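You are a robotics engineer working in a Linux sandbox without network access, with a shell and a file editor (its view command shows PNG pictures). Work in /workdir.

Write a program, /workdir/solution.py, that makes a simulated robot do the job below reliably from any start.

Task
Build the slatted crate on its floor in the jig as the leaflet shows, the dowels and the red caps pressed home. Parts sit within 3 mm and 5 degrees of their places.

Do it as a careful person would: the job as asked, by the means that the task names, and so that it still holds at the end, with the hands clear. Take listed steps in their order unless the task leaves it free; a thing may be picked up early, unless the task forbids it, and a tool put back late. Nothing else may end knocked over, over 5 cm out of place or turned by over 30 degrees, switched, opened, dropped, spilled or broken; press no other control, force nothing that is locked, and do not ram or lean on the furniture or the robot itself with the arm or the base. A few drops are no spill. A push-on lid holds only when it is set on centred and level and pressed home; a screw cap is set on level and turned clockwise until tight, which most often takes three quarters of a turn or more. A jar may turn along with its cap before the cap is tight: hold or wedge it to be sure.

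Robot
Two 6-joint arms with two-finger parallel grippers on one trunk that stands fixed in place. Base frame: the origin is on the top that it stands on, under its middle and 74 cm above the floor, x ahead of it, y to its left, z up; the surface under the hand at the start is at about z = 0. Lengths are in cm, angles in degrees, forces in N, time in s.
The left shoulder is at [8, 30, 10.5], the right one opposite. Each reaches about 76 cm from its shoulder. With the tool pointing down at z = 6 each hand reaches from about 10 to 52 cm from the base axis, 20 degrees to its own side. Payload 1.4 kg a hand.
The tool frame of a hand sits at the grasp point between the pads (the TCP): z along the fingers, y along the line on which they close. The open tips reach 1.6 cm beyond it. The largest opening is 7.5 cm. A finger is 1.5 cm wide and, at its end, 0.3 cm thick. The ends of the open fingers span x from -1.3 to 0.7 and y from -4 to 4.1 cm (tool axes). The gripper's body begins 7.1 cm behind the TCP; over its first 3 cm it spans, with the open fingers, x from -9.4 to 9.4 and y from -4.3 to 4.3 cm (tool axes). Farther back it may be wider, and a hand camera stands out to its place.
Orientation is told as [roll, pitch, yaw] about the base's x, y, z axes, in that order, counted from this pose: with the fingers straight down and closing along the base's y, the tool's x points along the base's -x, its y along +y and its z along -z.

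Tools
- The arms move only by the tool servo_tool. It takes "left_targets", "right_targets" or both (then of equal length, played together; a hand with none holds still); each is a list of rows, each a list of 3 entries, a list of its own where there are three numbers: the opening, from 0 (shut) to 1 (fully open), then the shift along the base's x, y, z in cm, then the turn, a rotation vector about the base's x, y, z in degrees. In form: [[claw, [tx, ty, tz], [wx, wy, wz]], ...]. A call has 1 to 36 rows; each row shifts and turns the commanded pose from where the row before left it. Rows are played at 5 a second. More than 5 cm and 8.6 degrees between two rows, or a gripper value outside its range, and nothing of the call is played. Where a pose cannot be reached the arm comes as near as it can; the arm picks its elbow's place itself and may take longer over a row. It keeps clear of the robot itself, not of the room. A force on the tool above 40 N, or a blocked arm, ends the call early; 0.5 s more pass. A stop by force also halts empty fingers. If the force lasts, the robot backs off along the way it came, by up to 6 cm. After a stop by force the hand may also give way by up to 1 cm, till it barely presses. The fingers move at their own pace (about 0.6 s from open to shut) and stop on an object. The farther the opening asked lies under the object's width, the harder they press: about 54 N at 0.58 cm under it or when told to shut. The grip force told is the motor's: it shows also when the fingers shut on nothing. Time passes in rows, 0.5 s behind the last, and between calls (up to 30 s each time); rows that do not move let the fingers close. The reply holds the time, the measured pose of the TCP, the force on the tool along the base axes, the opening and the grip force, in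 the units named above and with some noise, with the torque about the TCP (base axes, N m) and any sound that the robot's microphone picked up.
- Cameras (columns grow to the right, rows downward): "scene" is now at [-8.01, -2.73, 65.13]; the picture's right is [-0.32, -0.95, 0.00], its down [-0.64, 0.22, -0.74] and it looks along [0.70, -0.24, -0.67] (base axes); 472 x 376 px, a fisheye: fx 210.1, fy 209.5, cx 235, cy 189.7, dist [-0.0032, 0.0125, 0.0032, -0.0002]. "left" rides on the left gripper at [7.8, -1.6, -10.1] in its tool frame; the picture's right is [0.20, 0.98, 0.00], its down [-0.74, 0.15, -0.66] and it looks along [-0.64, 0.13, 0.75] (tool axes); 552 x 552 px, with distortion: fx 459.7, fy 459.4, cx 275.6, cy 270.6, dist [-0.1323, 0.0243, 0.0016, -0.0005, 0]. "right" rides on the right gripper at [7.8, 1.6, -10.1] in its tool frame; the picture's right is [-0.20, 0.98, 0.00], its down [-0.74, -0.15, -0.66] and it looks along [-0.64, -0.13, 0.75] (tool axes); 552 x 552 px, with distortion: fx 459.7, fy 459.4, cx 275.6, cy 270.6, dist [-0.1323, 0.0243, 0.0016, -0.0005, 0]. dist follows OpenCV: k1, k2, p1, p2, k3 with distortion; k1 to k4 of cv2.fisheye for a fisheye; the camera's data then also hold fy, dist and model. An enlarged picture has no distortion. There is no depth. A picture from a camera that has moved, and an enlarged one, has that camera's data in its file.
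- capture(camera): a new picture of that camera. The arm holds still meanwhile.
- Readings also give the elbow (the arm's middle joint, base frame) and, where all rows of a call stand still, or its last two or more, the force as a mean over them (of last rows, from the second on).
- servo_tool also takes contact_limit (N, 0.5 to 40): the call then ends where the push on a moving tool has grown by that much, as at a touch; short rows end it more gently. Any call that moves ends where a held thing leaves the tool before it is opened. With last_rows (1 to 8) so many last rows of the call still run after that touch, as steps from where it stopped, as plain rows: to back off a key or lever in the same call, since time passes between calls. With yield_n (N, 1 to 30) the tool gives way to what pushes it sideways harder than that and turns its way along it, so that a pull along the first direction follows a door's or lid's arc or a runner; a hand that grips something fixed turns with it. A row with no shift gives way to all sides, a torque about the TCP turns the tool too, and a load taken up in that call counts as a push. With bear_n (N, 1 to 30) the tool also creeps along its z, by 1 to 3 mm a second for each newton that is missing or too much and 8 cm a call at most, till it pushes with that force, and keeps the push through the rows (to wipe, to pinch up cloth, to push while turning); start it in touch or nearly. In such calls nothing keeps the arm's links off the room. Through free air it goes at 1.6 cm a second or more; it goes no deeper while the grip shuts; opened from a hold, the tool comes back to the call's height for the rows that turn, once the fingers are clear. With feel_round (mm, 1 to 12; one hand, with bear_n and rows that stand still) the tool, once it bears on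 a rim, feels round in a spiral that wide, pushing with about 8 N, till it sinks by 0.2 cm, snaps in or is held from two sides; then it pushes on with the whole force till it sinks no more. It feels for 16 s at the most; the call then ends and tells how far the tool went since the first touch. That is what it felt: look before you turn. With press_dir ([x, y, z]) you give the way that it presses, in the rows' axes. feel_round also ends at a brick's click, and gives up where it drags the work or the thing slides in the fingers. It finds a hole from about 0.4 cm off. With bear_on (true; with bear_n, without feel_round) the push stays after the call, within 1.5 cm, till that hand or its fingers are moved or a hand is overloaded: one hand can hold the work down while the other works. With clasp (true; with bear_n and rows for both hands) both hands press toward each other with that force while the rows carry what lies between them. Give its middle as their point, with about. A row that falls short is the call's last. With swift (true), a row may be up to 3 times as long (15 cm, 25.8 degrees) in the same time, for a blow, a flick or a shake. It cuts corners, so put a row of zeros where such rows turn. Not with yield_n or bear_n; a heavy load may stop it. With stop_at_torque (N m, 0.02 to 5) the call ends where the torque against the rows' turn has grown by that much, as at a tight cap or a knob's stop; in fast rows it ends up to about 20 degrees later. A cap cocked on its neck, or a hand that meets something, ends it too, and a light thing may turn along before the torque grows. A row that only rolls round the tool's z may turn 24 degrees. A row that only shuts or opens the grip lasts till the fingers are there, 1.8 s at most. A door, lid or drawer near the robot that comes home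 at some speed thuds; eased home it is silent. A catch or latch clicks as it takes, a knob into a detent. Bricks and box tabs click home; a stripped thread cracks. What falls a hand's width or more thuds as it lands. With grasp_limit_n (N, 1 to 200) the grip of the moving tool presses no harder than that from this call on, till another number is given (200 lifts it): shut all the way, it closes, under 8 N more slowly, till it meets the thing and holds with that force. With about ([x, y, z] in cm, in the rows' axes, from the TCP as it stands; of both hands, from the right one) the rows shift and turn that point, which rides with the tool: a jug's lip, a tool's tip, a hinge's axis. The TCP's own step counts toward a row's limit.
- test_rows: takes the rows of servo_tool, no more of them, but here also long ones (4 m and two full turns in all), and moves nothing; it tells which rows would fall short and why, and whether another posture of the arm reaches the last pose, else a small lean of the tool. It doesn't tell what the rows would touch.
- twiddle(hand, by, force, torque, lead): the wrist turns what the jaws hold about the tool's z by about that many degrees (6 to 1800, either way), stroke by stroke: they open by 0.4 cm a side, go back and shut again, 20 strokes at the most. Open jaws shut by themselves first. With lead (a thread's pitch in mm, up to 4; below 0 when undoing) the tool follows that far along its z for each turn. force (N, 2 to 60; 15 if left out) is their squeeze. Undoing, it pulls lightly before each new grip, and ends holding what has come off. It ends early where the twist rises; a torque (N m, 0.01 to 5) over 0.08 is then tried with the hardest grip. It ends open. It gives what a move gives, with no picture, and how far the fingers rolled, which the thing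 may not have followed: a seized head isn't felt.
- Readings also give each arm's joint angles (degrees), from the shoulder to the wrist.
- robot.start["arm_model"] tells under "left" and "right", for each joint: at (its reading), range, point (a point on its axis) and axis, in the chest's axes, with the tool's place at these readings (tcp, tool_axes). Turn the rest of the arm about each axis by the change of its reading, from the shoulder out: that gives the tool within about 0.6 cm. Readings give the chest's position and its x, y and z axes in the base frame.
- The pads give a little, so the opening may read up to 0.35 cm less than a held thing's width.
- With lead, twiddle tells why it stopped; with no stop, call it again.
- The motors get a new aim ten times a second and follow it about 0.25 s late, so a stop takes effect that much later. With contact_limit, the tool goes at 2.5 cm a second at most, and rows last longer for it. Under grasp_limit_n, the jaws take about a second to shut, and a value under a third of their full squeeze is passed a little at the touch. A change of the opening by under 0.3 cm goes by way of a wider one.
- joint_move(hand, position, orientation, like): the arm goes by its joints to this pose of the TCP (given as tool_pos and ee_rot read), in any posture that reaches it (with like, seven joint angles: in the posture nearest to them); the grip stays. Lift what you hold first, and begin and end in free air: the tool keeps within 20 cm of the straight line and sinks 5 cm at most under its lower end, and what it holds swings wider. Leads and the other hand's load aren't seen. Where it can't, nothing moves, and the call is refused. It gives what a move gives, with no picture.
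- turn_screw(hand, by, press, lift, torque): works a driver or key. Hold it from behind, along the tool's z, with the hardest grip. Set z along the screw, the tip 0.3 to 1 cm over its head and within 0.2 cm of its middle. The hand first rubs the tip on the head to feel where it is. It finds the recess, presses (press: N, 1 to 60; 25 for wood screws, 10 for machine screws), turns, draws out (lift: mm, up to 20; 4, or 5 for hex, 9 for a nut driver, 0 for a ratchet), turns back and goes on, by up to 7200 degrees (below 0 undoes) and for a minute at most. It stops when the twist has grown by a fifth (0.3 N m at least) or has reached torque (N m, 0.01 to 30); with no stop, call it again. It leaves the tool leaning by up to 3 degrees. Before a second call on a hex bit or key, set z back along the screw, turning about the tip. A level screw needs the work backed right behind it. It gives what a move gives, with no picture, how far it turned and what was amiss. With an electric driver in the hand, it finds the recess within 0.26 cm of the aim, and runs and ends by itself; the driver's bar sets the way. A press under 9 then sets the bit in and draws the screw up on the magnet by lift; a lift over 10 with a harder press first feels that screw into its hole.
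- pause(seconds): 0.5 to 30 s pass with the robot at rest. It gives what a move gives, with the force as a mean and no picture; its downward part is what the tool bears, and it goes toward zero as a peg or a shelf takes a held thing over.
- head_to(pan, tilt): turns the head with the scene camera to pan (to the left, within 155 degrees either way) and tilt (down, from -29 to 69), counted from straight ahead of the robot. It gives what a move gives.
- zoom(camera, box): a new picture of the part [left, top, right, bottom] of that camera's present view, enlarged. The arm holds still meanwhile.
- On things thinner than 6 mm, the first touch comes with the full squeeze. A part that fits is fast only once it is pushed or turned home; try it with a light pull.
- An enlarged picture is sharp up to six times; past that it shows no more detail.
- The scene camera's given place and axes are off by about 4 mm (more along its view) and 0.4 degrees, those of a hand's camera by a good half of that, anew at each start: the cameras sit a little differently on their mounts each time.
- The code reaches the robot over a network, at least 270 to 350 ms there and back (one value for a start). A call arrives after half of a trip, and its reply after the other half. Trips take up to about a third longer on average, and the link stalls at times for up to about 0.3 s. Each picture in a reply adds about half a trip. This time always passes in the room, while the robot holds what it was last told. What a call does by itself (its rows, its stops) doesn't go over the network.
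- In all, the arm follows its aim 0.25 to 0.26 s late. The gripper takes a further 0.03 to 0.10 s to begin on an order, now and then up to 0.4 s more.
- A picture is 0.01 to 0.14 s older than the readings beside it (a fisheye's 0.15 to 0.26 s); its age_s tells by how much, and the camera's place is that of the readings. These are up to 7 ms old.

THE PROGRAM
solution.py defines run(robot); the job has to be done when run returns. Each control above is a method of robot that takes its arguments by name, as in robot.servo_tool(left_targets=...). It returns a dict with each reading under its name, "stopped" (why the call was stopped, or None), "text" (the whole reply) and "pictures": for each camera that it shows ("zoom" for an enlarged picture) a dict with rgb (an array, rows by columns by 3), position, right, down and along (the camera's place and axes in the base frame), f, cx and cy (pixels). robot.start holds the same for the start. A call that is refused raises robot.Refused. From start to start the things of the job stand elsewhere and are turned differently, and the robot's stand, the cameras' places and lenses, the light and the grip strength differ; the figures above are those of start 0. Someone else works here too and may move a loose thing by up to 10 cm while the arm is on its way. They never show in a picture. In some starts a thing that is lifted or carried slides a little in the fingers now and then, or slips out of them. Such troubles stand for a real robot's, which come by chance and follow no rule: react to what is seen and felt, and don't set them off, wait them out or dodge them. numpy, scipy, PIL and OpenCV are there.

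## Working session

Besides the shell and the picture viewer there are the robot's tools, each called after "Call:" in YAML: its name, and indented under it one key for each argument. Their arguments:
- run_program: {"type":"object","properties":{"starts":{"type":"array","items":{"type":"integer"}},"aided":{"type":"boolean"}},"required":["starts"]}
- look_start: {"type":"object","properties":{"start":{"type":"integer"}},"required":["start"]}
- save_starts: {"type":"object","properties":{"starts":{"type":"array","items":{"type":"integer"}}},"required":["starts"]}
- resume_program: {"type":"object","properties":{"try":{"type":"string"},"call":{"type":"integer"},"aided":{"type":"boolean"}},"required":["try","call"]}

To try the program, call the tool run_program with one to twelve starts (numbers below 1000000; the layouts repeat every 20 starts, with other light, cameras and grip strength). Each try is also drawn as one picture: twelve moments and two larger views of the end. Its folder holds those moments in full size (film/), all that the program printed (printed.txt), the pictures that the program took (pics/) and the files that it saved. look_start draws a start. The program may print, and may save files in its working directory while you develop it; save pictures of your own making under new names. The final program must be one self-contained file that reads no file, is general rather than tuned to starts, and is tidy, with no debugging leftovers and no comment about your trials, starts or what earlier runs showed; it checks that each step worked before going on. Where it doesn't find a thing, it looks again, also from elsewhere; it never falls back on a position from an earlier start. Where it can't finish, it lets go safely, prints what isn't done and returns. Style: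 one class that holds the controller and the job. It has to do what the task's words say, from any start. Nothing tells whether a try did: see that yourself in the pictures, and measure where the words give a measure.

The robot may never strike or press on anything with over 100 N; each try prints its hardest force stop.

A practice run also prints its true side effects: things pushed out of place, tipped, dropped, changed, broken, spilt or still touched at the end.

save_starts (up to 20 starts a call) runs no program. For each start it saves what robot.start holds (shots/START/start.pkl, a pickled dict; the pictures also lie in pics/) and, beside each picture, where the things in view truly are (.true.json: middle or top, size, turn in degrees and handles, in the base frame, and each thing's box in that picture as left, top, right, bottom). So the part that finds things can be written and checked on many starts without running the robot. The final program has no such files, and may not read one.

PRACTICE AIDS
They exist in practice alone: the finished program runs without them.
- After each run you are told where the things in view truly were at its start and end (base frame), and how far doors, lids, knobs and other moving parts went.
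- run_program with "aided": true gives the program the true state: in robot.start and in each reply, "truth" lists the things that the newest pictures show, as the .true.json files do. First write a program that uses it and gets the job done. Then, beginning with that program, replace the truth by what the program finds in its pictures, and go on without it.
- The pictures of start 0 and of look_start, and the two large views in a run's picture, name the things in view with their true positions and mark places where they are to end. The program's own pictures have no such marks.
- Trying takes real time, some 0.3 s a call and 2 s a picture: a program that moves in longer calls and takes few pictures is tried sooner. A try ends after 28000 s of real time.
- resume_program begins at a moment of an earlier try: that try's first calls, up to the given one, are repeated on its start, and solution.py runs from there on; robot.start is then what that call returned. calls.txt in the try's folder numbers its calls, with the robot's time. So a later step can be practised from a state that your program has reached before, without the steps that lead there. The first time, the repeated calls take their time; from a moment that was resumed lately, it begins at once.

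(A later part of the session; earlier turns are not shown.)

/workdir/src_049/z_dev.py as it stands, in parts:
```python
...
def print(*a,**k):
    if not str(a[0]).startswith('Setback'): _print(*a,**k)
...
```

Call:
run_program:
  starts: [1300,1303,1306,1309,1310,1311,1312,1314,1315,1316,1317,1318]

```text
start 1300: the program ran to its end; ended at 1908 s after 1080 calls; force stops 0; side effects: none; picture: runs/049_start1300/film.png
truly, at the start (base frame, cm): long drilled slat middle [22.9, 21.3, 0.8], turned 86.0 degrees; long drilled slat middle [38.3, 20.7, 0.8], turned -87.0 degrees; short drilled slat middle [19.4, -37.6, 0.8], turned 43.0 degrees; short drilled slat middle [61.7, -39.6, 0.8], turned -56.0 degrees; green slat middle [27.8, 20.0, 0.8], turned -90.0 degrees; green slat middle [44.9, 18.5, 0.8], turned -95.0 degrees; short drilled slat middle [14.7, -4.3, 0.8], turned 88.0 degrees; short drilled slat middle [57.6, -18.2, 0.8], turned -35.0 degrees; long drilled slat middle [49.8, 20.0, 0.8], turned -90.0 degrees; long drilled slat middle [33.3, 20.0, 0.8], turned -90.0 degrees; crate handle middle [38.6, -36.7, 2.3], turned -85.0 degrees; crate handle middle [49.9, -35.3, 2.3], turned -87.0 degrees; corner dowel middle [23.8, -51.0, 6.8], turned -90.0 degrees; dowel cap middle [20.2, -14.9, 1.1], turned -169.0 degrees; dowel cap middle [31.6, -41.8, 1.1], turned -142.0 degrees; dowel cap middle [20.3, 5.4, 1.1], turned 32.0 degrees
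truly, at the end (base frame, cm): long drilled slat middle [41.2, -10.0, 3.6], turned 90.0 degrees; long drilled slat middle [29.2, -10.0, 3.6], turned -90.0 degrees; short drilled slat middle [35.2, -20.0, 5.2], turned 0.0 degrees; short drilled slat middle [35.2, -20.0, 8.4], turned 0.0 degrees; green slat middle [41.2, -10.0, 6.8], turned -90.0 degrees; green slat middle [29.2, -10.0, 6.8], turned -90.0 degrees; short drilled slat middle [35.2, 0.0, 5.2], turned 0.0 degrees; short drilled slat middle [35.2, 0.0, 8.4], turned 0.0 degrees; long drilled slat middle [29.1, -9.9, 10.0], turned -90.0 degrees; long drilled slat middle [41.2, -10.0, 10.0], turned -90.0 degrees; crate handle middle [35.2, -20.0, 13.1], turned 0.0 degrees; crate handle middle [35.2, 0.0, 13.1], turned 0.0 degrees; dowel cap middle [29.2, -20.0, 13.5], turned -146.0 degrees; dowel cap middle [29.2, 0.0, 13.5], turned 101.0 degrees; dowel cap middle [41.2, 0.0, 13.5], turned -112.0 degrees; dowel cap middle [41.2, -20.0, 13.5], turned -26.0 degrees
Setback: the handle isn't where it was.
Setback: the cap isn't where it was.
The crate is built.

start 1303: the program ran to its end; ended at 2060 s after 1233 calls; force stops 0; side effects: none; picture: runs/049_start1303/film.png
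truly, at the start (base frame, cm): long drilled slat middle [25.9, 33.9, 0.8], turned -85.0 degrees; long drilled slat middle [37.9, 28.3, 0.8], turned -89.0 degrees; short drilled slat middle [18.7, -22.9, 0.8], turned 171.0 degrees; short drilled slat middle [48.5, -26.0, 0.8], turned -91.0 degrees; green slat middle [15.9, 23.3, 0.8], turned -85.0 degrees; green slat middle [43.7, 30.3, 0.8], turned -94.0 degrees; short drilled slat middle [13.5, -1.9, 0.8], turned -58.0 degrees; short drilled slat middle [37.3, -27.1, 0.8], turned -117.0 degrees; long drilled slat middle [50.2, 30.2, 0.8], turned -91.0 degrees; long drilled slat middle [32.4, 33.7, 0.8], turned -89.0 degrees; crate handle middle [35.3, -46.5, 2.3], turned -179.0 degrees; crate handle middle [57.1, -20.4, 2.3], turned 119.0 degrees; corner dowel middle [38.8, -41.0, 6.8], turned -90.0 degrees; dowel cap middle [20.6, -15.2, 1.1], turned -36.0 degrees; dowel cap middle [4.8, -17.8, 1.1], turned 25.0 degrees; leaflet middle [63.7, 24.1, 13.3], turned -88.0 degrees
truly, at the end (base frame, cm): long drilled slat middle [29.3, 0.1, 10.0], turned 90.0 degrees; long drilled slat middle [29.3, 0.0, 3.6], turned -90.0 degrees; short drilled slat middle [35.3, -10.0, 5.2], turned 180.0 degrees; short drilled slat middle [35.3, -9.9, 8.4], turned 180.0 degrees; green slat middle [41.3, 0.0, 6.8], turned -90.0 degrees; green slat middle [29.3, 0.1, 6.8], turned 90.0 degrees; short drilled slat middle [35.3, 10.0, 5.2], turned 0.0 degrees; short drilled slat middle [35.3, 10.0, 8.4], turned 0.0 degrees; long drilled slat middle [41.3, 0.0, 10.0], turned 90.0 degrees; long drilled slat middle [41.3, 0.0, 3.6], turned 90.0 degrees; crate handle middle [35.3, 10.0, 13.1], turned 180.0 degrees; crate handle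 middle [35.3, -9.9, 13.1], turned 179.0 degrees; dowel cap middle [41.3, 10.0, 13.5], turned 25.0 degrees; dowel cap middle [29.3, 10.0, 13.5], turned -136.0 degrees; dowel cap middle [29.3, -10.0, 13.5], turned 56.0 degrees; dowel cap middle [41.3, -10.0, 13.5], turned -43.0 degrees
Setback: the handle isn't where it was.
The crate is built.

start 1306: the program ran to its end; ended at 2094 s after 1128 calls; force stops 0; side effects: none; picture: runs/049_start1306/film.png
truly, at the start (base frame, cm): long drilled slat middle [13.4, 50.9, 0.8], turned 86.0 degrees; long drilled slat middle [39.2, 48.8, 0.8], turned -93.0 degrees; short drilled slat middle [28.9, -6.9, 0.8], turned -64.0 degrees; short drilled slat middle [54.6, 12.9, 0.8], turned -45.0 degrees; green slat middle [23.4, 50.9, 0.8], turned -85.0 degrees; green slat middle [44.9, 47.2, 0.8], turned -95.0 degrees; short drilled slat middle [64.1, -3.9, 0.8], turned -70.0 degrees; short drilled slat middle [38.1, -6.1, 0.8], turned -90.0 degrees; long drilled slat middle [50.5, 43.5, 0.8], turned -92.0 degrees; long drilled slat middle [33.0, 51.9, 0.8], turned -93.0 degrees; crate handle middle [15.8, 1.6, 2.3], turned 85.0 degrees; crate handle middle [55.4, -19.8, 2.3], turned -163.0 degrees; corner dowel middle [23.8, -21.0, 6.8], turned -90.0 degrees; corner dowel middle [28.8, -21.0, 6.8], turned -90.0 degrees; corner dowel middle [33.8, -21.0, 6.8], turned -90.0 degrees; corner dowel middle [38.8, -21.0, 6.8], turned -90.0 degrees
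truly, at the end (base frame, cm): long drilled slat middle [41.2, 20.1, 3.6], turned -90.0 degrees; long drilled slat middle [41.2, 20.0, 10.0], turned 90.0 degrees; short drilled slat middle [35.2, 30.1, 5.2], turned 0.0 degrees; short drilled slat middle [35.2, 30.1, 8.4], turned 0.0 degrees; green slat middle [41.2, 20.0, 6.8], turned 90.0 degrees; green slat middle [29.2, 20.1, 6.8], turned 90.0 degrees; short drilled slat middle [35.2, 10.0, 8.4], turned 0.0 degrees; short drilled slat middle [35.2, 10.0, 5.2], turned 0.0 degrees; long drilled slat middle [29.2, 20.1, 10.0], turned 90.0 degrees; long drilled slat middle [29.2, 20.1, 3.6], turned 90.0 degrees; crate handle middle [35.2, 30.0, 13.1], turned 180.0 degrees; crate handle middle [35.2, 10.0, 13.1], turned -180.0 degrees; dowel cap middle [41.2, 10.0, 13.5], turned -124.0 degrees; dowel cap middle [29.2, 30.0, 13.5], turned 63.0 degrees; dowel cap middle [29.2, 10.0, 13.5], turned -65.0 degrees; dowel cap middle [41.2, 30.0, 13.5], turned 141.0 degrees
Setback: the long slat isn't where it was.
Setback: the left arm stopped (stopped in row 13 (left hand): the held thing left the tool; the commanded pose is now the measured one).
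A long slat slipped from the left hand.
The crate is built.

start 1309: the program ran to its end; ended at 1933 s after 1096 calls; force stops 0; side effects: none; picture: runs/049_start1309/film.png
truly, at the start (base frame, cm): long drilled slat middle [19.5, 57.8, 0.8], turned -88.0 degrees; long drilled slat middle [36.6, 61.0, 0.8], turned -82.0 degrees; short drilled slat middle [58.7, 2.1, 0.8], turned 49.0 degrees; short drilled slat middle [58.2, 15.2, 0.8], turned -18.0 degrees; green slat middle [0.8, 48.8, 0.8], turned -64.0 degrees; green slat middle [44.3, 64.0, 0.8], turned -96.0 degrees; short drilled slat middle [10.1, -12.5, 0.8], turned 93.0 degrees; short drilled slat middle [12.4, 15.0, 0.8], turned -118.0 degrees; long drilled slat middle [49.9, 61.2, 0.8], turned -91.0 degrees; long drilled slat middle [27.1, 59.4, 0.8], turned 104.0 degrees; crate handle middle [31.6, 3.5, 2.3], turned -119.0 degrees; crate handle middle [56.6, 23.0, 2.3], turned 6.0 degrees; corner dowel middle [23.8, -11.0, 6.8], turned -90.0 degrees; corner dowel middle [28.8, -11.0, 6.8], turned -90.0 degrees; corner dowel middle [33.8, -11.0, 6.8], turned -90.0 degrees; corner dowel middle [38.8, -11.0, 6.8], turned -90.0 degrees
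truly, at the end (base frame, cm): long drilled slat middle [29.2, 30.0, 3.6], turned 90.0 degrees; long drilled slat middle [41.2, 30.0, 10.0], turned 90.0 degrees; short drilled slat middle [35.2, 19.9, 8.4], turned -180.0 degrees; short drilled slat middle [35.2, 40.0, 8.4], turned 0.0 degrees; green slat middle [41.2, 30.0, 6.8], turned 90.0 degrees; green slat middle [29.2, 30.0, 6.8], turned 90.0 degrees; short drilled slat middle [35.2, 40.0, 5.2], turned 180.0 degrees; short drilled slat middle [35.2, 20.0, 5.2], turned 0.0 degrees; long drilled slat middle [29.2, 30.0, 10.0], turned -90.0 degrees; long drilled slat middle [41.2, 30.0, 3.6], turned -90.0 degrees; crate handle middle [35.2, 39.9, 13.1], turned 0.0 degrees; crate handle middle [35.2, 20.0, 13.1], turned 0.0 degrees; dowel cap middle [41.2, 20.0, 13.5], turned 87.0 degrees; dowel cap middle [29.2, 20.0, 13.5], turned 40.0 degrees; dowel cap middle [29.2, 40.0, 13.5], turned 123.0 degrees; dowel cap middle [41.2, 40.0, 13.5], turned 81.0 degrees
Setback: the long slat has moved.
The crate is built.

start 1310: the program ran to its end; ended at 1624 s after 968 calls; force stops 0; side effects: none; picture: runs/049_start1310/film.png
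truly, at the start (base frame, cm): long drilled slat middle [22.3, 10.0, 0.8], turned -90.0 degrees; long drilled slat middle [13.3, -5.2, 0.8], turned 92.0 degrees; short drilled slat middle [27.7, -46.2, 0.8], turned -60.0 degrees; short drilled slat middle [56.9, -62.7, 0.8], turned 168.0 degrees; green slat middle [28.1, 8.8, 0.8], turned -85.0 degrees; green slat middle [44.5, 10.1, 0.8], turned -96.0 degrees; short drilled slat middle [12.9, -46.3, 0.8], turned -119.0 degrees; short drilled slat middle [37.1, -45.7, 0.8], turned -89.0 degrees; long drilled slat middle [49.8, 10.0, 0.8], turned -90.0 degrees; long drilled slat middle [37.5, 13.6, 0.8], turned -98.0 degrees; crate handle middle [57.3, -31.6, 2.3], turned -131.0 degrees; crate handle middle [54.4, -50.5, 2.3], turned -23.0 degrees; corner dowel middle [23.8, -61.0, 6.8], turned -90.0 degrees; corner dowel middle [33.8, -61.0, 6.8], turned -90.0 degrees; corner dowel middle [38.8, -61.0, 6.8], turned -90.0 degrees; dowel cap middle [20.8, -12.9, 1.1], turned -84.0 degrees
truly, at the end (base frame, cm): long drilled slat middle [29.2, -20.0, 3.6], turned -90.0 degrees; long drilled slat middle [41.2, -20.0, 3.6], turned 90.0 degrees; short drilled slat middle [35.2, -10.0, 5.2], turned 0.0 degrees; short drilled slat middle [35.2, -30.0, 8.4], turned 180.0 degrees; green slat middle [41.2, -20.1, 6.8], turned -90.0 degrees; green slat middle [29.1, -20.0, 6.8], turned -90.0 degrees; short drilled slat middle [35.2, -30.0, 5.2], turned 0.0 degrees; short drilled slat middle [35.1, -10.0, 8.4], turned 0.0 degrees; long drilled slat middle [29.2, -20.0, 10.0], turned -90.0 degrees; long drilled slat middle [41.1, -20.0, 10.0], turned -90.0 degrees; crate handle middle [35.2, -30.0, 13.1], turned -180.0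 degrees; crate handle middle [35.1, -10.0, 13.1], turned 0.0 degrees; dowel cap middle [29.2, -30.0, 13.5], turned -39.0 degrees; dowel cap middle [41.2, -30.0, 13.5], turned -162.0 degrees; dowel cap middle [41.2, -10.0, 13.5], turned 57.0 degrees; dowel cap middle [29.2, -10.0, 13.5], turned -19.0 degrees
The crate is built.

start 1311: the program ran to its end; ended at 1773 s after 1107 calls; force stops 0; side effects: none; picture: runs/049_start1311/film.png
truly, at the start (base frame, cm): long drilled slat middle [23.1, 30.0, 0.8], turned -89.0 degrees; long drilled slat middle [38.0, 32.7, 0.8], turned -84.0 degrees; short drilled slat middle [54.1, -24.7, 0.8], turned 3.0 degrees; short drilled slat middle [49.7, -38.7, 0.8], turned 67.0 degrees; green slat middle [27.8, 30.0, 0.8], turned -90.0 degrees; green slat middle [43.8, 29.3, 0.8], turned -91.0 degrees; short drilled slat middle [20.8, -26.1, 0.8], turned 10.0 degrees; short drilled slat middle [26.7, -19.6, 0.8], turned 178.0 degrees; long drilled slat middle [49.5, 24.5, 0.8], turned -92.0 degrees; long drilled slat middle [32.2, 33.1, 0.8], turned 92.0 degrees; crate handle middle [55.4, -11.6, 2.3], turned 179.0 degrees; crate handle middle [61.5, -5.0, 2.3], turned 10.0 degrees; corner dowel middle [33.8, -41.0, 6.8], turned -90.0 degrees; corner dowel middle [38.8, -41.0, 6.8], turned -90.0 degrees; dowel cap middle [4.8, 14.1, 1.1], turned -15.0 degrees; dowel cap middle [20.3, -7.9, 1.1], turned 44.0 degrees
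truly, at the end (base frame, cm): long drilled slat middle [41.2, 0.1, 3.6], turned -90.0 degrees; long drilled slat middle [41.2, 0.1, 10.0], turned -90.0 degrees; short drilled slat middle [35.2, -9.9, 5.2], turned 0.0 degrees; short drilled slat middle [35.2, -9.9, 8.4], turned 0.0 degrees; green slat middle [29.2, 0.1, 6.8], turned 90.0 degrees; green slat middle [41.2, 0.1, 6.8], turned 90.0 degrees; short drilled slat middle [35.2, 10.1, 8.4], turned 180.0 degrees; short drilled slat middle [35.2, 10.1, 5.2], turned 180.0 degrees; long drilled slat middle [29.2, 0.1, 10.0], turned -90.0 degrees; long drilled slat middle [29.2, 0.1, 3.6], turned -90.0 degrees; crate handle middle [35.1, -9.9, 13.1], turned 180.0 degrees; crate handle middle [35.2, 10.0, 13.1], turned 0.0 degrees; dowel cap middle [29.2, -10.0, 13.5], turned -59.0 degrees; dowel cap middle [41.2, 10.0, 13.5], turned 89.0 degrees; dowel cap middle [41.2, -10.0, 13.5], turned 32.0 degrees; dowel cap middle [29.2, 10.0, 13.5], turned 73.0 degrees
Setback: the robot's own body is in the way.
Setback: the robot's own body is in the way.
The crate is built.

start 1312: the program ran to its end; ended at 2059 s after 1166 calls; force stops 0; side effects: none; picture: runs/049_start1312/film.png
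truly, at the start (base frame, cm): long drilled slat middle [9.7, 9.6, 0.8], turned -1.0 degrees; long drilled slat middle [39.5, 19.5, 0.8], turned -86.0 degrees; short drilled slat middle [27.8, -39.3, 0.8], turned -81.0 degrees; short drilled slat middle [55.1, -26.2, 0.8], turned -21.0 degrees; green slat middle [24.8, 18.6, 0.8], turned -88.0 degrees; green slat middle [44.8, 25.0, 0.8], turned -88.0 degrees; short drilled slat middle [22.0, -36.4, 0.8], turned -88.0 degrees; short drilled slat middle [42.7, -40.4, 0.8], turned -78.0 degrees; long drilled slat middle [49.8, 20.0, 0.8], turned -90.0 degrees; long drilled slat middle [32.2, 18.8, 0.8], turned -87.0 degrees; crate handle middle [33.5, -36.3, 2.3], turned -91.0 degrees; crate handle middle [55.9, -41.8, 2.3], turned 117.0 degrees; corner dowel middle [23.8, -51.0, 6.8], turned -90.0 degrees; dowel cap middle [21.3, -13.2, 1.1], turned 18.0 degrees; dowel cap middle [11.8, -6.0, 1.1], turned -38.0 degrees; dowel cap middle [15.5, -23.5, 1.1], turned -58.0 degrees
truly, at the end (base frame, cm): long drilled slat middle [41.3, -10.0, 3.6], turned 90.0 degrees; long drilled slat middle [29.3, -10.0, 3.6], turned -90.0 degrees; short drilled slat middle [35.2, 0.0, 5.2], turned 0.0 degrees; short drilled slat middle [35.2, -19.9, 8.4], turned 0.0 degrees; green slat middle [29.2, -10.0, 6.8], turned -90.0 degrees; green slat middle [41.2, -10.0, 6.8], turned -90.0 degrees; short drilled slat middle [35.2, 0.0, 8.4], turned 0.0 degrees; short drilled slat middle [35.3, -20.0, 5.2], turned 0.0 degrees; long drilled slat middle [29.2, -10.0, 10.0], turned -90.0 degrees; long drilled slat middle [41.2, -10.0, 10.0], turned -90.0 degrees; crate handle middle [35.1, -0.1, 13.1], turned -180.0 degrees; crate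 handle middle [35.2, -20.0, 13.1], turned -180.0 degrees; dowel cap middle [29.2, 0.0, 13.5], turned 112.0 degrees; dowel cap middle [41.3, -20.0, 13.5], turned -97.0 degrees; dowel cap middle [41.2, 0.0, 13.5], turned 15.0 degrees; dowel cap middle [29.3, -20.0, 13.5], turned 177.0 degrees
Setback: the long slat isn't where it was.
Setback: the right arm stopped (stopped in row 11 (right hand): the held thing left the tool; the commanded pose is now the measured one).
A green slat slipped from the right hand.
The crate is built.

start 1314: the program ran to its end; ended at 1918 s after 1132 calls; force stops 0; side effects: none; picture: runs/049_start1314/film.png
truly, at the start (base frame, cm): long drilled slat middle [19.0, 60.7, 0.8], turned -143.0 degrees; long drilled slat middle [39.6, 48.8, 0.8], turned -92.0 degrees; short drilled slat middle [27.9, -9.2, 0.8], turned -94.0 degrees; short drilled slat middle [39.8, -7.4, 0.8], turned 40.0 degrees; green slat middle [22.2, 21.5, 0.8], turned 95.0 degrees; green slat middle [44.3, 50.0, 0.8], turned -90.0 degrees; short drilled slat middle [4.5, -18.5, 0.8], turned 167.0 degrees; short drilled slat middle [55.1, -15.7, 0.8], turned 85.0 degrees; long drilled slat middle [49.1, 55.5, 0.8], turned -88.0 degrees; long drilled slat middle [33.2, 52.2, 0.8], turned -86.0 degrees; crate handle middle [11.8, 7.5, 2.3], turned -117.0 degrees; crate handle middle [63.5, 2.2, 2.3], turned 138.0 degrees; corner dowel middle [23.8, -21.0, 6.8], turned -90.0 degrees; corner dowel middle [28.8, -21.0, 6.8], turned -90.0 degrees; corner dowel middle [33.8, -21.0, 6.8], turned -90.0 degrees; corner dowel middle [38.8, -21.0, 6.8], turned -90.0 degrees
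truly, at the end (base frame, cm): long drilled slat middle [41.2, 20.0, 3.6], turned 90.0 degrees; long drilled slat middle [41.2, 20.0, 10.0], turned 90.0 degrees; short drilled slat middle [35.2, 29.9, 5.2], turned 0.0 degrees; short drilled slat middle [35.2, 10.0, 5.2], turned 0.0 degrees; green slat middle [41.2, 20.0, 6.8], turned 90.0 degrees; green slat middle [29.2, 20.0, 6.8], turned 90.0 degrees; short drilled slat middle [35.2, 30.0, 8.4], turned 0.0 degrees; short drilled slat middle [35.1, 9.9, 8.4], turned 0.0 degrees; long drilled slat middle [29.2, 20.0, 10.0], turned 90.0 degrees; long drilled slat middle [29.2, 20.0, 3.6], turned 90.0 degrees; crate handle middle [35.2, 29.9, 13.1], turned 0.0 degrees; crate handle middle [35.1, 10.0, 13.1], turned -180.0 degrees; dowel cap middle [29.2, 30.0, 13.5], turned -174.0 degrees; dowel cap middle [41.2, 10.0, 13.5], turned -124.0 degrees; dowel cap middle [41.2, 30.0, 13.5], turned -58.0 degrees; dowel cap middle [29.2, 10.0, 13.5], turned -100.0 degrees
Setback: the short slat isn't where it was.
The crate is built.

start 1315: the program ran to its end; ended at 1758 s after 1079 calls; force stops 0; side effects: none; picture: runs/049_start1315/film.png
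truly, at the start (base frame, cm): long drilled slat middle [11.7, 14.3, 0.8], turned 8.0 degrees; long drilled slat middle [38.1, 8.9, 0.8], turned -90.0 degrees; short drilled slat middle [25.3, -38.7, 0.8], turned 151.0 degrees; short drilled slat middle [56.8, -22.3, 0.8], turned 177.0 degrees; green slat middle [27.3, 12.1, 0.8], turned -87.0 degrees; green slat middle [43.0, 10.7, 0.8], turned -90.0 degrees; short drilled slat middle [5.2, -43.6, 0.8], turned 159.0 degrees; short drilled slat middle [60.4, -35.1, 0.8], turned 72.0 degrees; long drilled slat middle [48.9, 9.2, 0.8], turned -85.0 degrees; long drilled slat middle [33.8, 9.2, 0.8], turned -92.0 degrees; crate handle middle [58.6, -60.7, 2.3], turned -179.0 degrees; crate handle middle [40.6, -44.3, 2.3], turned -96.0 degrees; corner dowel middle [23.8, -61.0, 6.8], turned -90.0 degrees; corner dowel middle [28.8, -61.0, 6.8], turned -90.0 degrees; corner dowel middle [33.8, -61.0, 6.8], turned -90.0 degrees; dowel cap middle [20.1, -6.1, 1.1], turned -6.0 degrees
truly, at the end (base frame, cm): long drilled slat middle [29.3, -20.0, 3.6], turned 90.0 degrees; long drilled slat middle [41.3, -20.1, 10.0], turned -90.0 degrees; short drilled slat middle [35.4, -10.0, 5.2], turned 179.0 degrees; short drilled slat middle [35.3, -30.0, 5.2], turned 180.0 degrees; green slat middle [41.3, -20.0, 6.8], turned -90.0 degrees; green slat middle [29.3, -19.9, 6.8], turned -90.0 degrees; short drilled slat middle [35.3, -9.9, 8.4], turned 179.0 degrees; short drilled slat middle [35.2, -30.0, 8.4], turned -1.0 degrees; long drilled slat middle [29.2, -19.9, 10.0], turned -90.0 degrees; long drilled slat middle [41.3, -20.0, 3.6], turned -90.0 degrees; crate handle middle [35.2, -29.9, 13.1], turned 180.0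 degrees; crate handle middle [35.4, -10.0, 13.1], turned 180.0 degrees; dowel cap middle [29.3, -10.0, 13.5], turned 165.0 degrees; dowel cap middle [29.2, -30.0, 13.5], turned -78.0 degrees; dowel cap middle [41.3, -10.0, 13.5], turned -49.0 degrees; dowel cap middle [41.2, -30.0, 13.5], turned -99.0 degrees
The crate is built.

start 1316: the program ran to its end; ended at 1871 s after 1044 calls; force stops 0; side effects: none; picture: runs/049_start1316/film.png
truly, at the start (base frame, cm): long drilled slat middle [13.7, 74.3, 0.8], turned 70.0 degrees; long drilled slat middle [39.8, 69.7, 0.8], turned -88.0 degrees; short drilled slat middle [13.7, 45.8, 0.8], turned -110.0 degrees; short drilled slat middle [46.1, 9.3, 0.8], turned -89.0 degrees; green slat middle [26.5, 71.8, 0.8], turned -89.0 degrees; green slat middle [44.3, 70.0, 0.8], turned -90.0 degrees; short drilled slat middle [8.0, 14.1, 0.8], turned 48.0 degrees; short drilled slat middle [39.6, 13.7, 0.8], turned -109.0 degrees; long drilled slat middle [33.0, 67.7, 0.8], turned -91.0 degrees; crate handle middle [29.4, 14.2, 2.3], turned -85.0 degrees; crate handle middle [65.1, 17.6, 2.3], turned -90.0 degrees; corner dowel middle [23.8, -1.0, 6.8], turned -90.0 degrees; corner dowel middle [28.8, -1.0, 6.8], turned -90.0 degrees; corner dowel middle [33.8, -1.0, 6.8], turned -90.0 degrees; corner dowel middle [38.8, -1.0, 6.8], turned -90.0 degrees; dowel cap middle [50.8, 50.9, 1.1], turned 177.0 degrees
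truly, at the end (base frame, cm): long drilled slat middle [41.2, 40.0, 3.6], turned 90.0 degrees; long drilled slat middle [41.3, 40.0, 10.0], turned -91.0 degrees; short drilled slat middle [35.2, 30.0, 8.4], turned 180.0 degrees; short drilled slat middle [35.3, 50.0, 5.2], turned 0.0 degrees; green slat middle [41.3, 39.9, 6.8], turned -91.0 degrees; green slat middle [29.2, 40.1, 6.8], turned -91.0 degrees; short drilled slat middle [35.2, 29.9, 5.2], turned 180.0 degrees; short drilled slat middle [35.4, 50.0, 8.4], turned -1.0 degrees; long drilled slat middle [29.2, 40.0, 10.0], turned -90.0 degrees; long drilled slat middle [29.2, 40.0, 3.6], turned -90.0 degrees; crate handle middle [35.4, 50.0, 13.1], turned 0.0 degrees; crate handle middle [35.2, 30.0, 13.1], turned 0.0 degrees; dowel cap middle [41.3, 50.0, 13.5], turned -63.0 degrees; dowel cap middle [29.2, 30.0, 13.5], turned 90.0 degrees; dowel cap middle [41.2, 30.0, 13.5], turned 75.0 degrees; dowel cap middle [29.3, 50.0, 13.5], turned 115.0 degrees
Setback: the short slat isn't where it was.
The crate is built.

start 1317: the program ran to its end; ended at 1718 s after 1080 calls; force stops 0; side effects: none; picture: runs/049_start1317/film.png
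truly, at the start (base frame, cm): long drilled slat middle [11.5, 58.0, 0.8], turned 17.0 degrees; long drilled slat middle [39.2, 60.0, 0.8], turned -95.0 degrees; short drilled slat middle [35.3, 0.9, 0.8], turned -72.0 degrees; short drilled slat middle [44.7, 3.3, 0.8], turned 86.0 degrees; green slat middle [28.1, 63.3, 0.8], turned -87.0 degrees; green slat middle [44.3, 60.0, 0.8], turned -90.0 degrees; short drilled slat middle [18.4, 7.0, 0.8], turned -66.0 degrees; short drilled slat middle [57.9, 0.5, 0.8], turned 116.0 degrees; long drilled slat middle [48.7, 68.3, 0.8], turned -89.0 degrees; long drilled slat middle [33.1, 59.7, 0.8], turned -91.0 degrees; crate handle middle [4.7, 13.6, 2.3], turned 122.0 degrees; crate handle middle [57.5, 21.1, 2.3], turned -141.0 degrees; corner dowel middle [23.8, -11.0, 6.8], turned -90.0 degrees; corner dowel middle [28.8, -11.0, 6.8], turned -90.0 degrees; corner dowel middle [33.8, -11.0, 6.8], turned -90.0 degrees; corner dowel middle [38.8, -11.0, 6.8], turned -90.0 degrees
truly, at the end (base frame, cm): long drilled slat middle [29.3, 30.0, 3.6], turned -90.0 degrees; long drilled slat middle [41.2, 30.0, 10.0], turned 90.0 degrees; short drilled slat middle [35.2, 20.0, 5.2], turned 0.0 degrees; short drilled slat middle [35.2, 40.0, 8.4], turned 180.0 degrees; green slat middle [41.2, 30.0, 6.8], turned 90.0 degrees; green slat middle [29.2, 30.0, 6.8], turned 90.0 degrees; short drilled slat middle [35.2, 40.0, 5.2], turned 0.0 degrees; short drilled slat middle [35.2, 20.0, 8.4], turned -180.0 degrees; long drilled slat middle [29.2, 29.9, 10.0], turned -90.0 degrees; long drilled slat middle [41.2, 30.0, 3.6], turned 90.0 degrees; crate handle middle [35.2, 40.0, 13.1], turned 180.0 degrees; crate handle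 middle [35.2, 20.0, 13.1], turned -180.0 degrees; dowel cap middle [29.2, 20.0, 13.5], turned -47.0 degrees; dowel cap middle [41.2, 40.0, 13.5], turned 68.0 degrees; dowel cap middle [29.2, 40.0, 13.5], turned -142.0 degrees; dowel cap middle [41.2, 20.0, 13.5], turned 132.0 degrees
The crate is built.

start 1318: the program ran to its end; ended at 1879 s after 1103 calls; force stops 0; side effects: none; picture: runs/049_start1318/film.png
truly, at the start (base frame, cm): long drilled slat middle [22.1, 35.1, 0.8], turned 87.0 degrees; long drilled slat middle [40.9, 31.3, 0.8], turned -88.0 degrees; short drilled slat middle [53.0, -40.2, 0.8], turned 20.0 degrees; short drilled slat middle [60.2, -22.3, 0.8], turned -110.0 degrees; green slat middle [27.7, 34.6, 0.8], turned -91.0 degrees; green slat middle [46.1, 27.3, 0.8], turned 90.0 degrees; short drilled slat middle [20.8, -22.2, 0.8], turned 86.0 degrees; short drilled slat middle [35.3, -22.8, 0.8], turned -80.0 degrees; long drilled slat middle [49.8, 30.0, 0.8], turned -90.0 degrees; long drilled slat middle [32.4, 34.9, 0.8], turned -89.0 degrees; crate handle middle [16.9, -42.9, 2.3], turned -97.0 degrees; crate handle middle [57.4, -5.8, 2.3], turned -161.0 degrees; corner dowel middle [33.8, -41.0, 6.8], turned -90.0 degrees; corner dowel middle [38.8, -41.0, 6.8], turned -90.0 degrees; dowel cap middle [13.6, -12.9, 1.1], turned 149.0 degrees; dowel cap middle [9.0, -12.9, 1.1], turned 91.0 degrees
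truly, at the end (base frame, cm): long drilled slat middle [29.2, 0.0, 3.6], turned -90.0 degrees; long drilled slat middle [41.2, 0.0, 10.0], turned -90.0 degrees; short drilled slat middle [35.2, -10.0, 5.2], turned 0.0 degrees; short drilled slat middle [35.2, 10.0, 8.4], turned 180.0 degrees; green slat middle [41.2, 0.0, 6.8], turned 90.0 degrees; green slat middle [29.1, -0.1, 6.8], turned 90.0 degrees; short drilled slat middle [35.2, 10.0, 5.2], turned 180.0 degrees; short drilled slat middle [35.2, -10.0, 8.4], turned 180.0 degrees; long drilled slat middle [29.2, 0.0, 10.0], turned 90.0 degrees; long drilled slat middle [41.2, 0.0, 3.6], turned 90.0 degrees; crate handle middle [35.2, 9.9, 13.1], turned 0.0 degrees; crate handle middle [35.2, -10.0, 13.1], turned -180.0 degrees; dowel cap middle [41.2, 10.0, 13.5], turned -164.0 degrees; dowel cap middle [29.2, 10.0, 13.5], turned -179.0 degrees; dowel cap middle [41.2, -10.0, 13.5], turned -20.0 degrees; dowel cap middle [29.2, -10.0, 13.5], turned 33.0 degrees
The crate is built.
```

```bash
cd /workdir && cmp solution.py final_049.py && echo same && python3 -c "import ast;ast.parse(open('solution.py').read());print('ok')" && wc -l solution.py && ls runs | grep '^049' && ls runs/049_start1306
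```

```text
same
ok
2849 solution.py
049_start1300
049_start1303
049_start1306
049_start1309
049_start1310
049_start1311
049_start1312
049_start1314
049_start1315
049_start1316
049_start1317
049_start1318
calls.txt
film
film.png
pics
printed.txt
solution.py
```

View /workdir/runs/049_start1306/film.png

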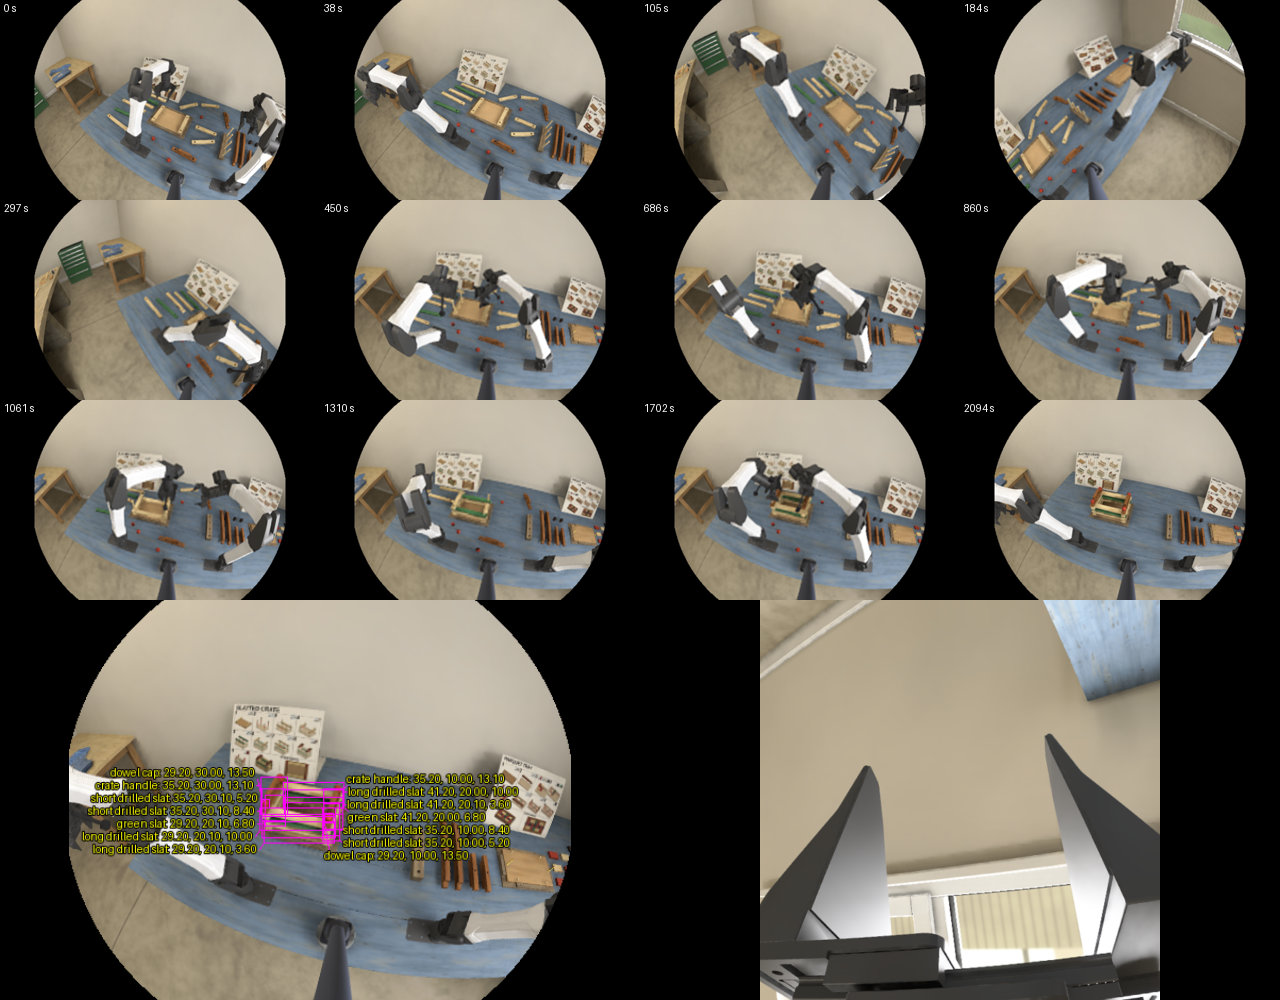

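```bash
cd /workdir && for d in runs/049_*; do cmp -s solution.py $d/solution.py && s=same || s=DIFF; echo "$d $s :: $(tail -n 2 $d/printed.txt | tr '\n' '|' | cut -c1-160)"; done
```

```text
runs/049_start1300 same :: Setback: the cap isn't where it was.|The crate is built.|
runs/049_start1303 same :: Setback: the handle isn't where it was.|The crate is built.|
runs/049_start1306 same :: A long slat slipped from the left hand.|The crate is built.|
runs/049_start1309 same :: Setback: the long slat has moved.|The crate is built.|
runs/049_start1310 same :: The crate is built.|
runs/049_start1311 same :: Setback: the robot's own body is in the way.|The crate is built.|
runs/049_start1312 same :: A green slat slipped from the right hand.|The crate is built.|
runs/049_start1314 same :: Setback: the short slat isn't where it was.|The crate is built.|
runs/049_start1315 same :: The crate is built.|
runs/049_start1316 same :: Setback: the short slat isn't where it was.|The crate is built.|
runs/049_start1317 same :: The crate is built.|
runs/049_start1318 same :: The crate is built.|
```

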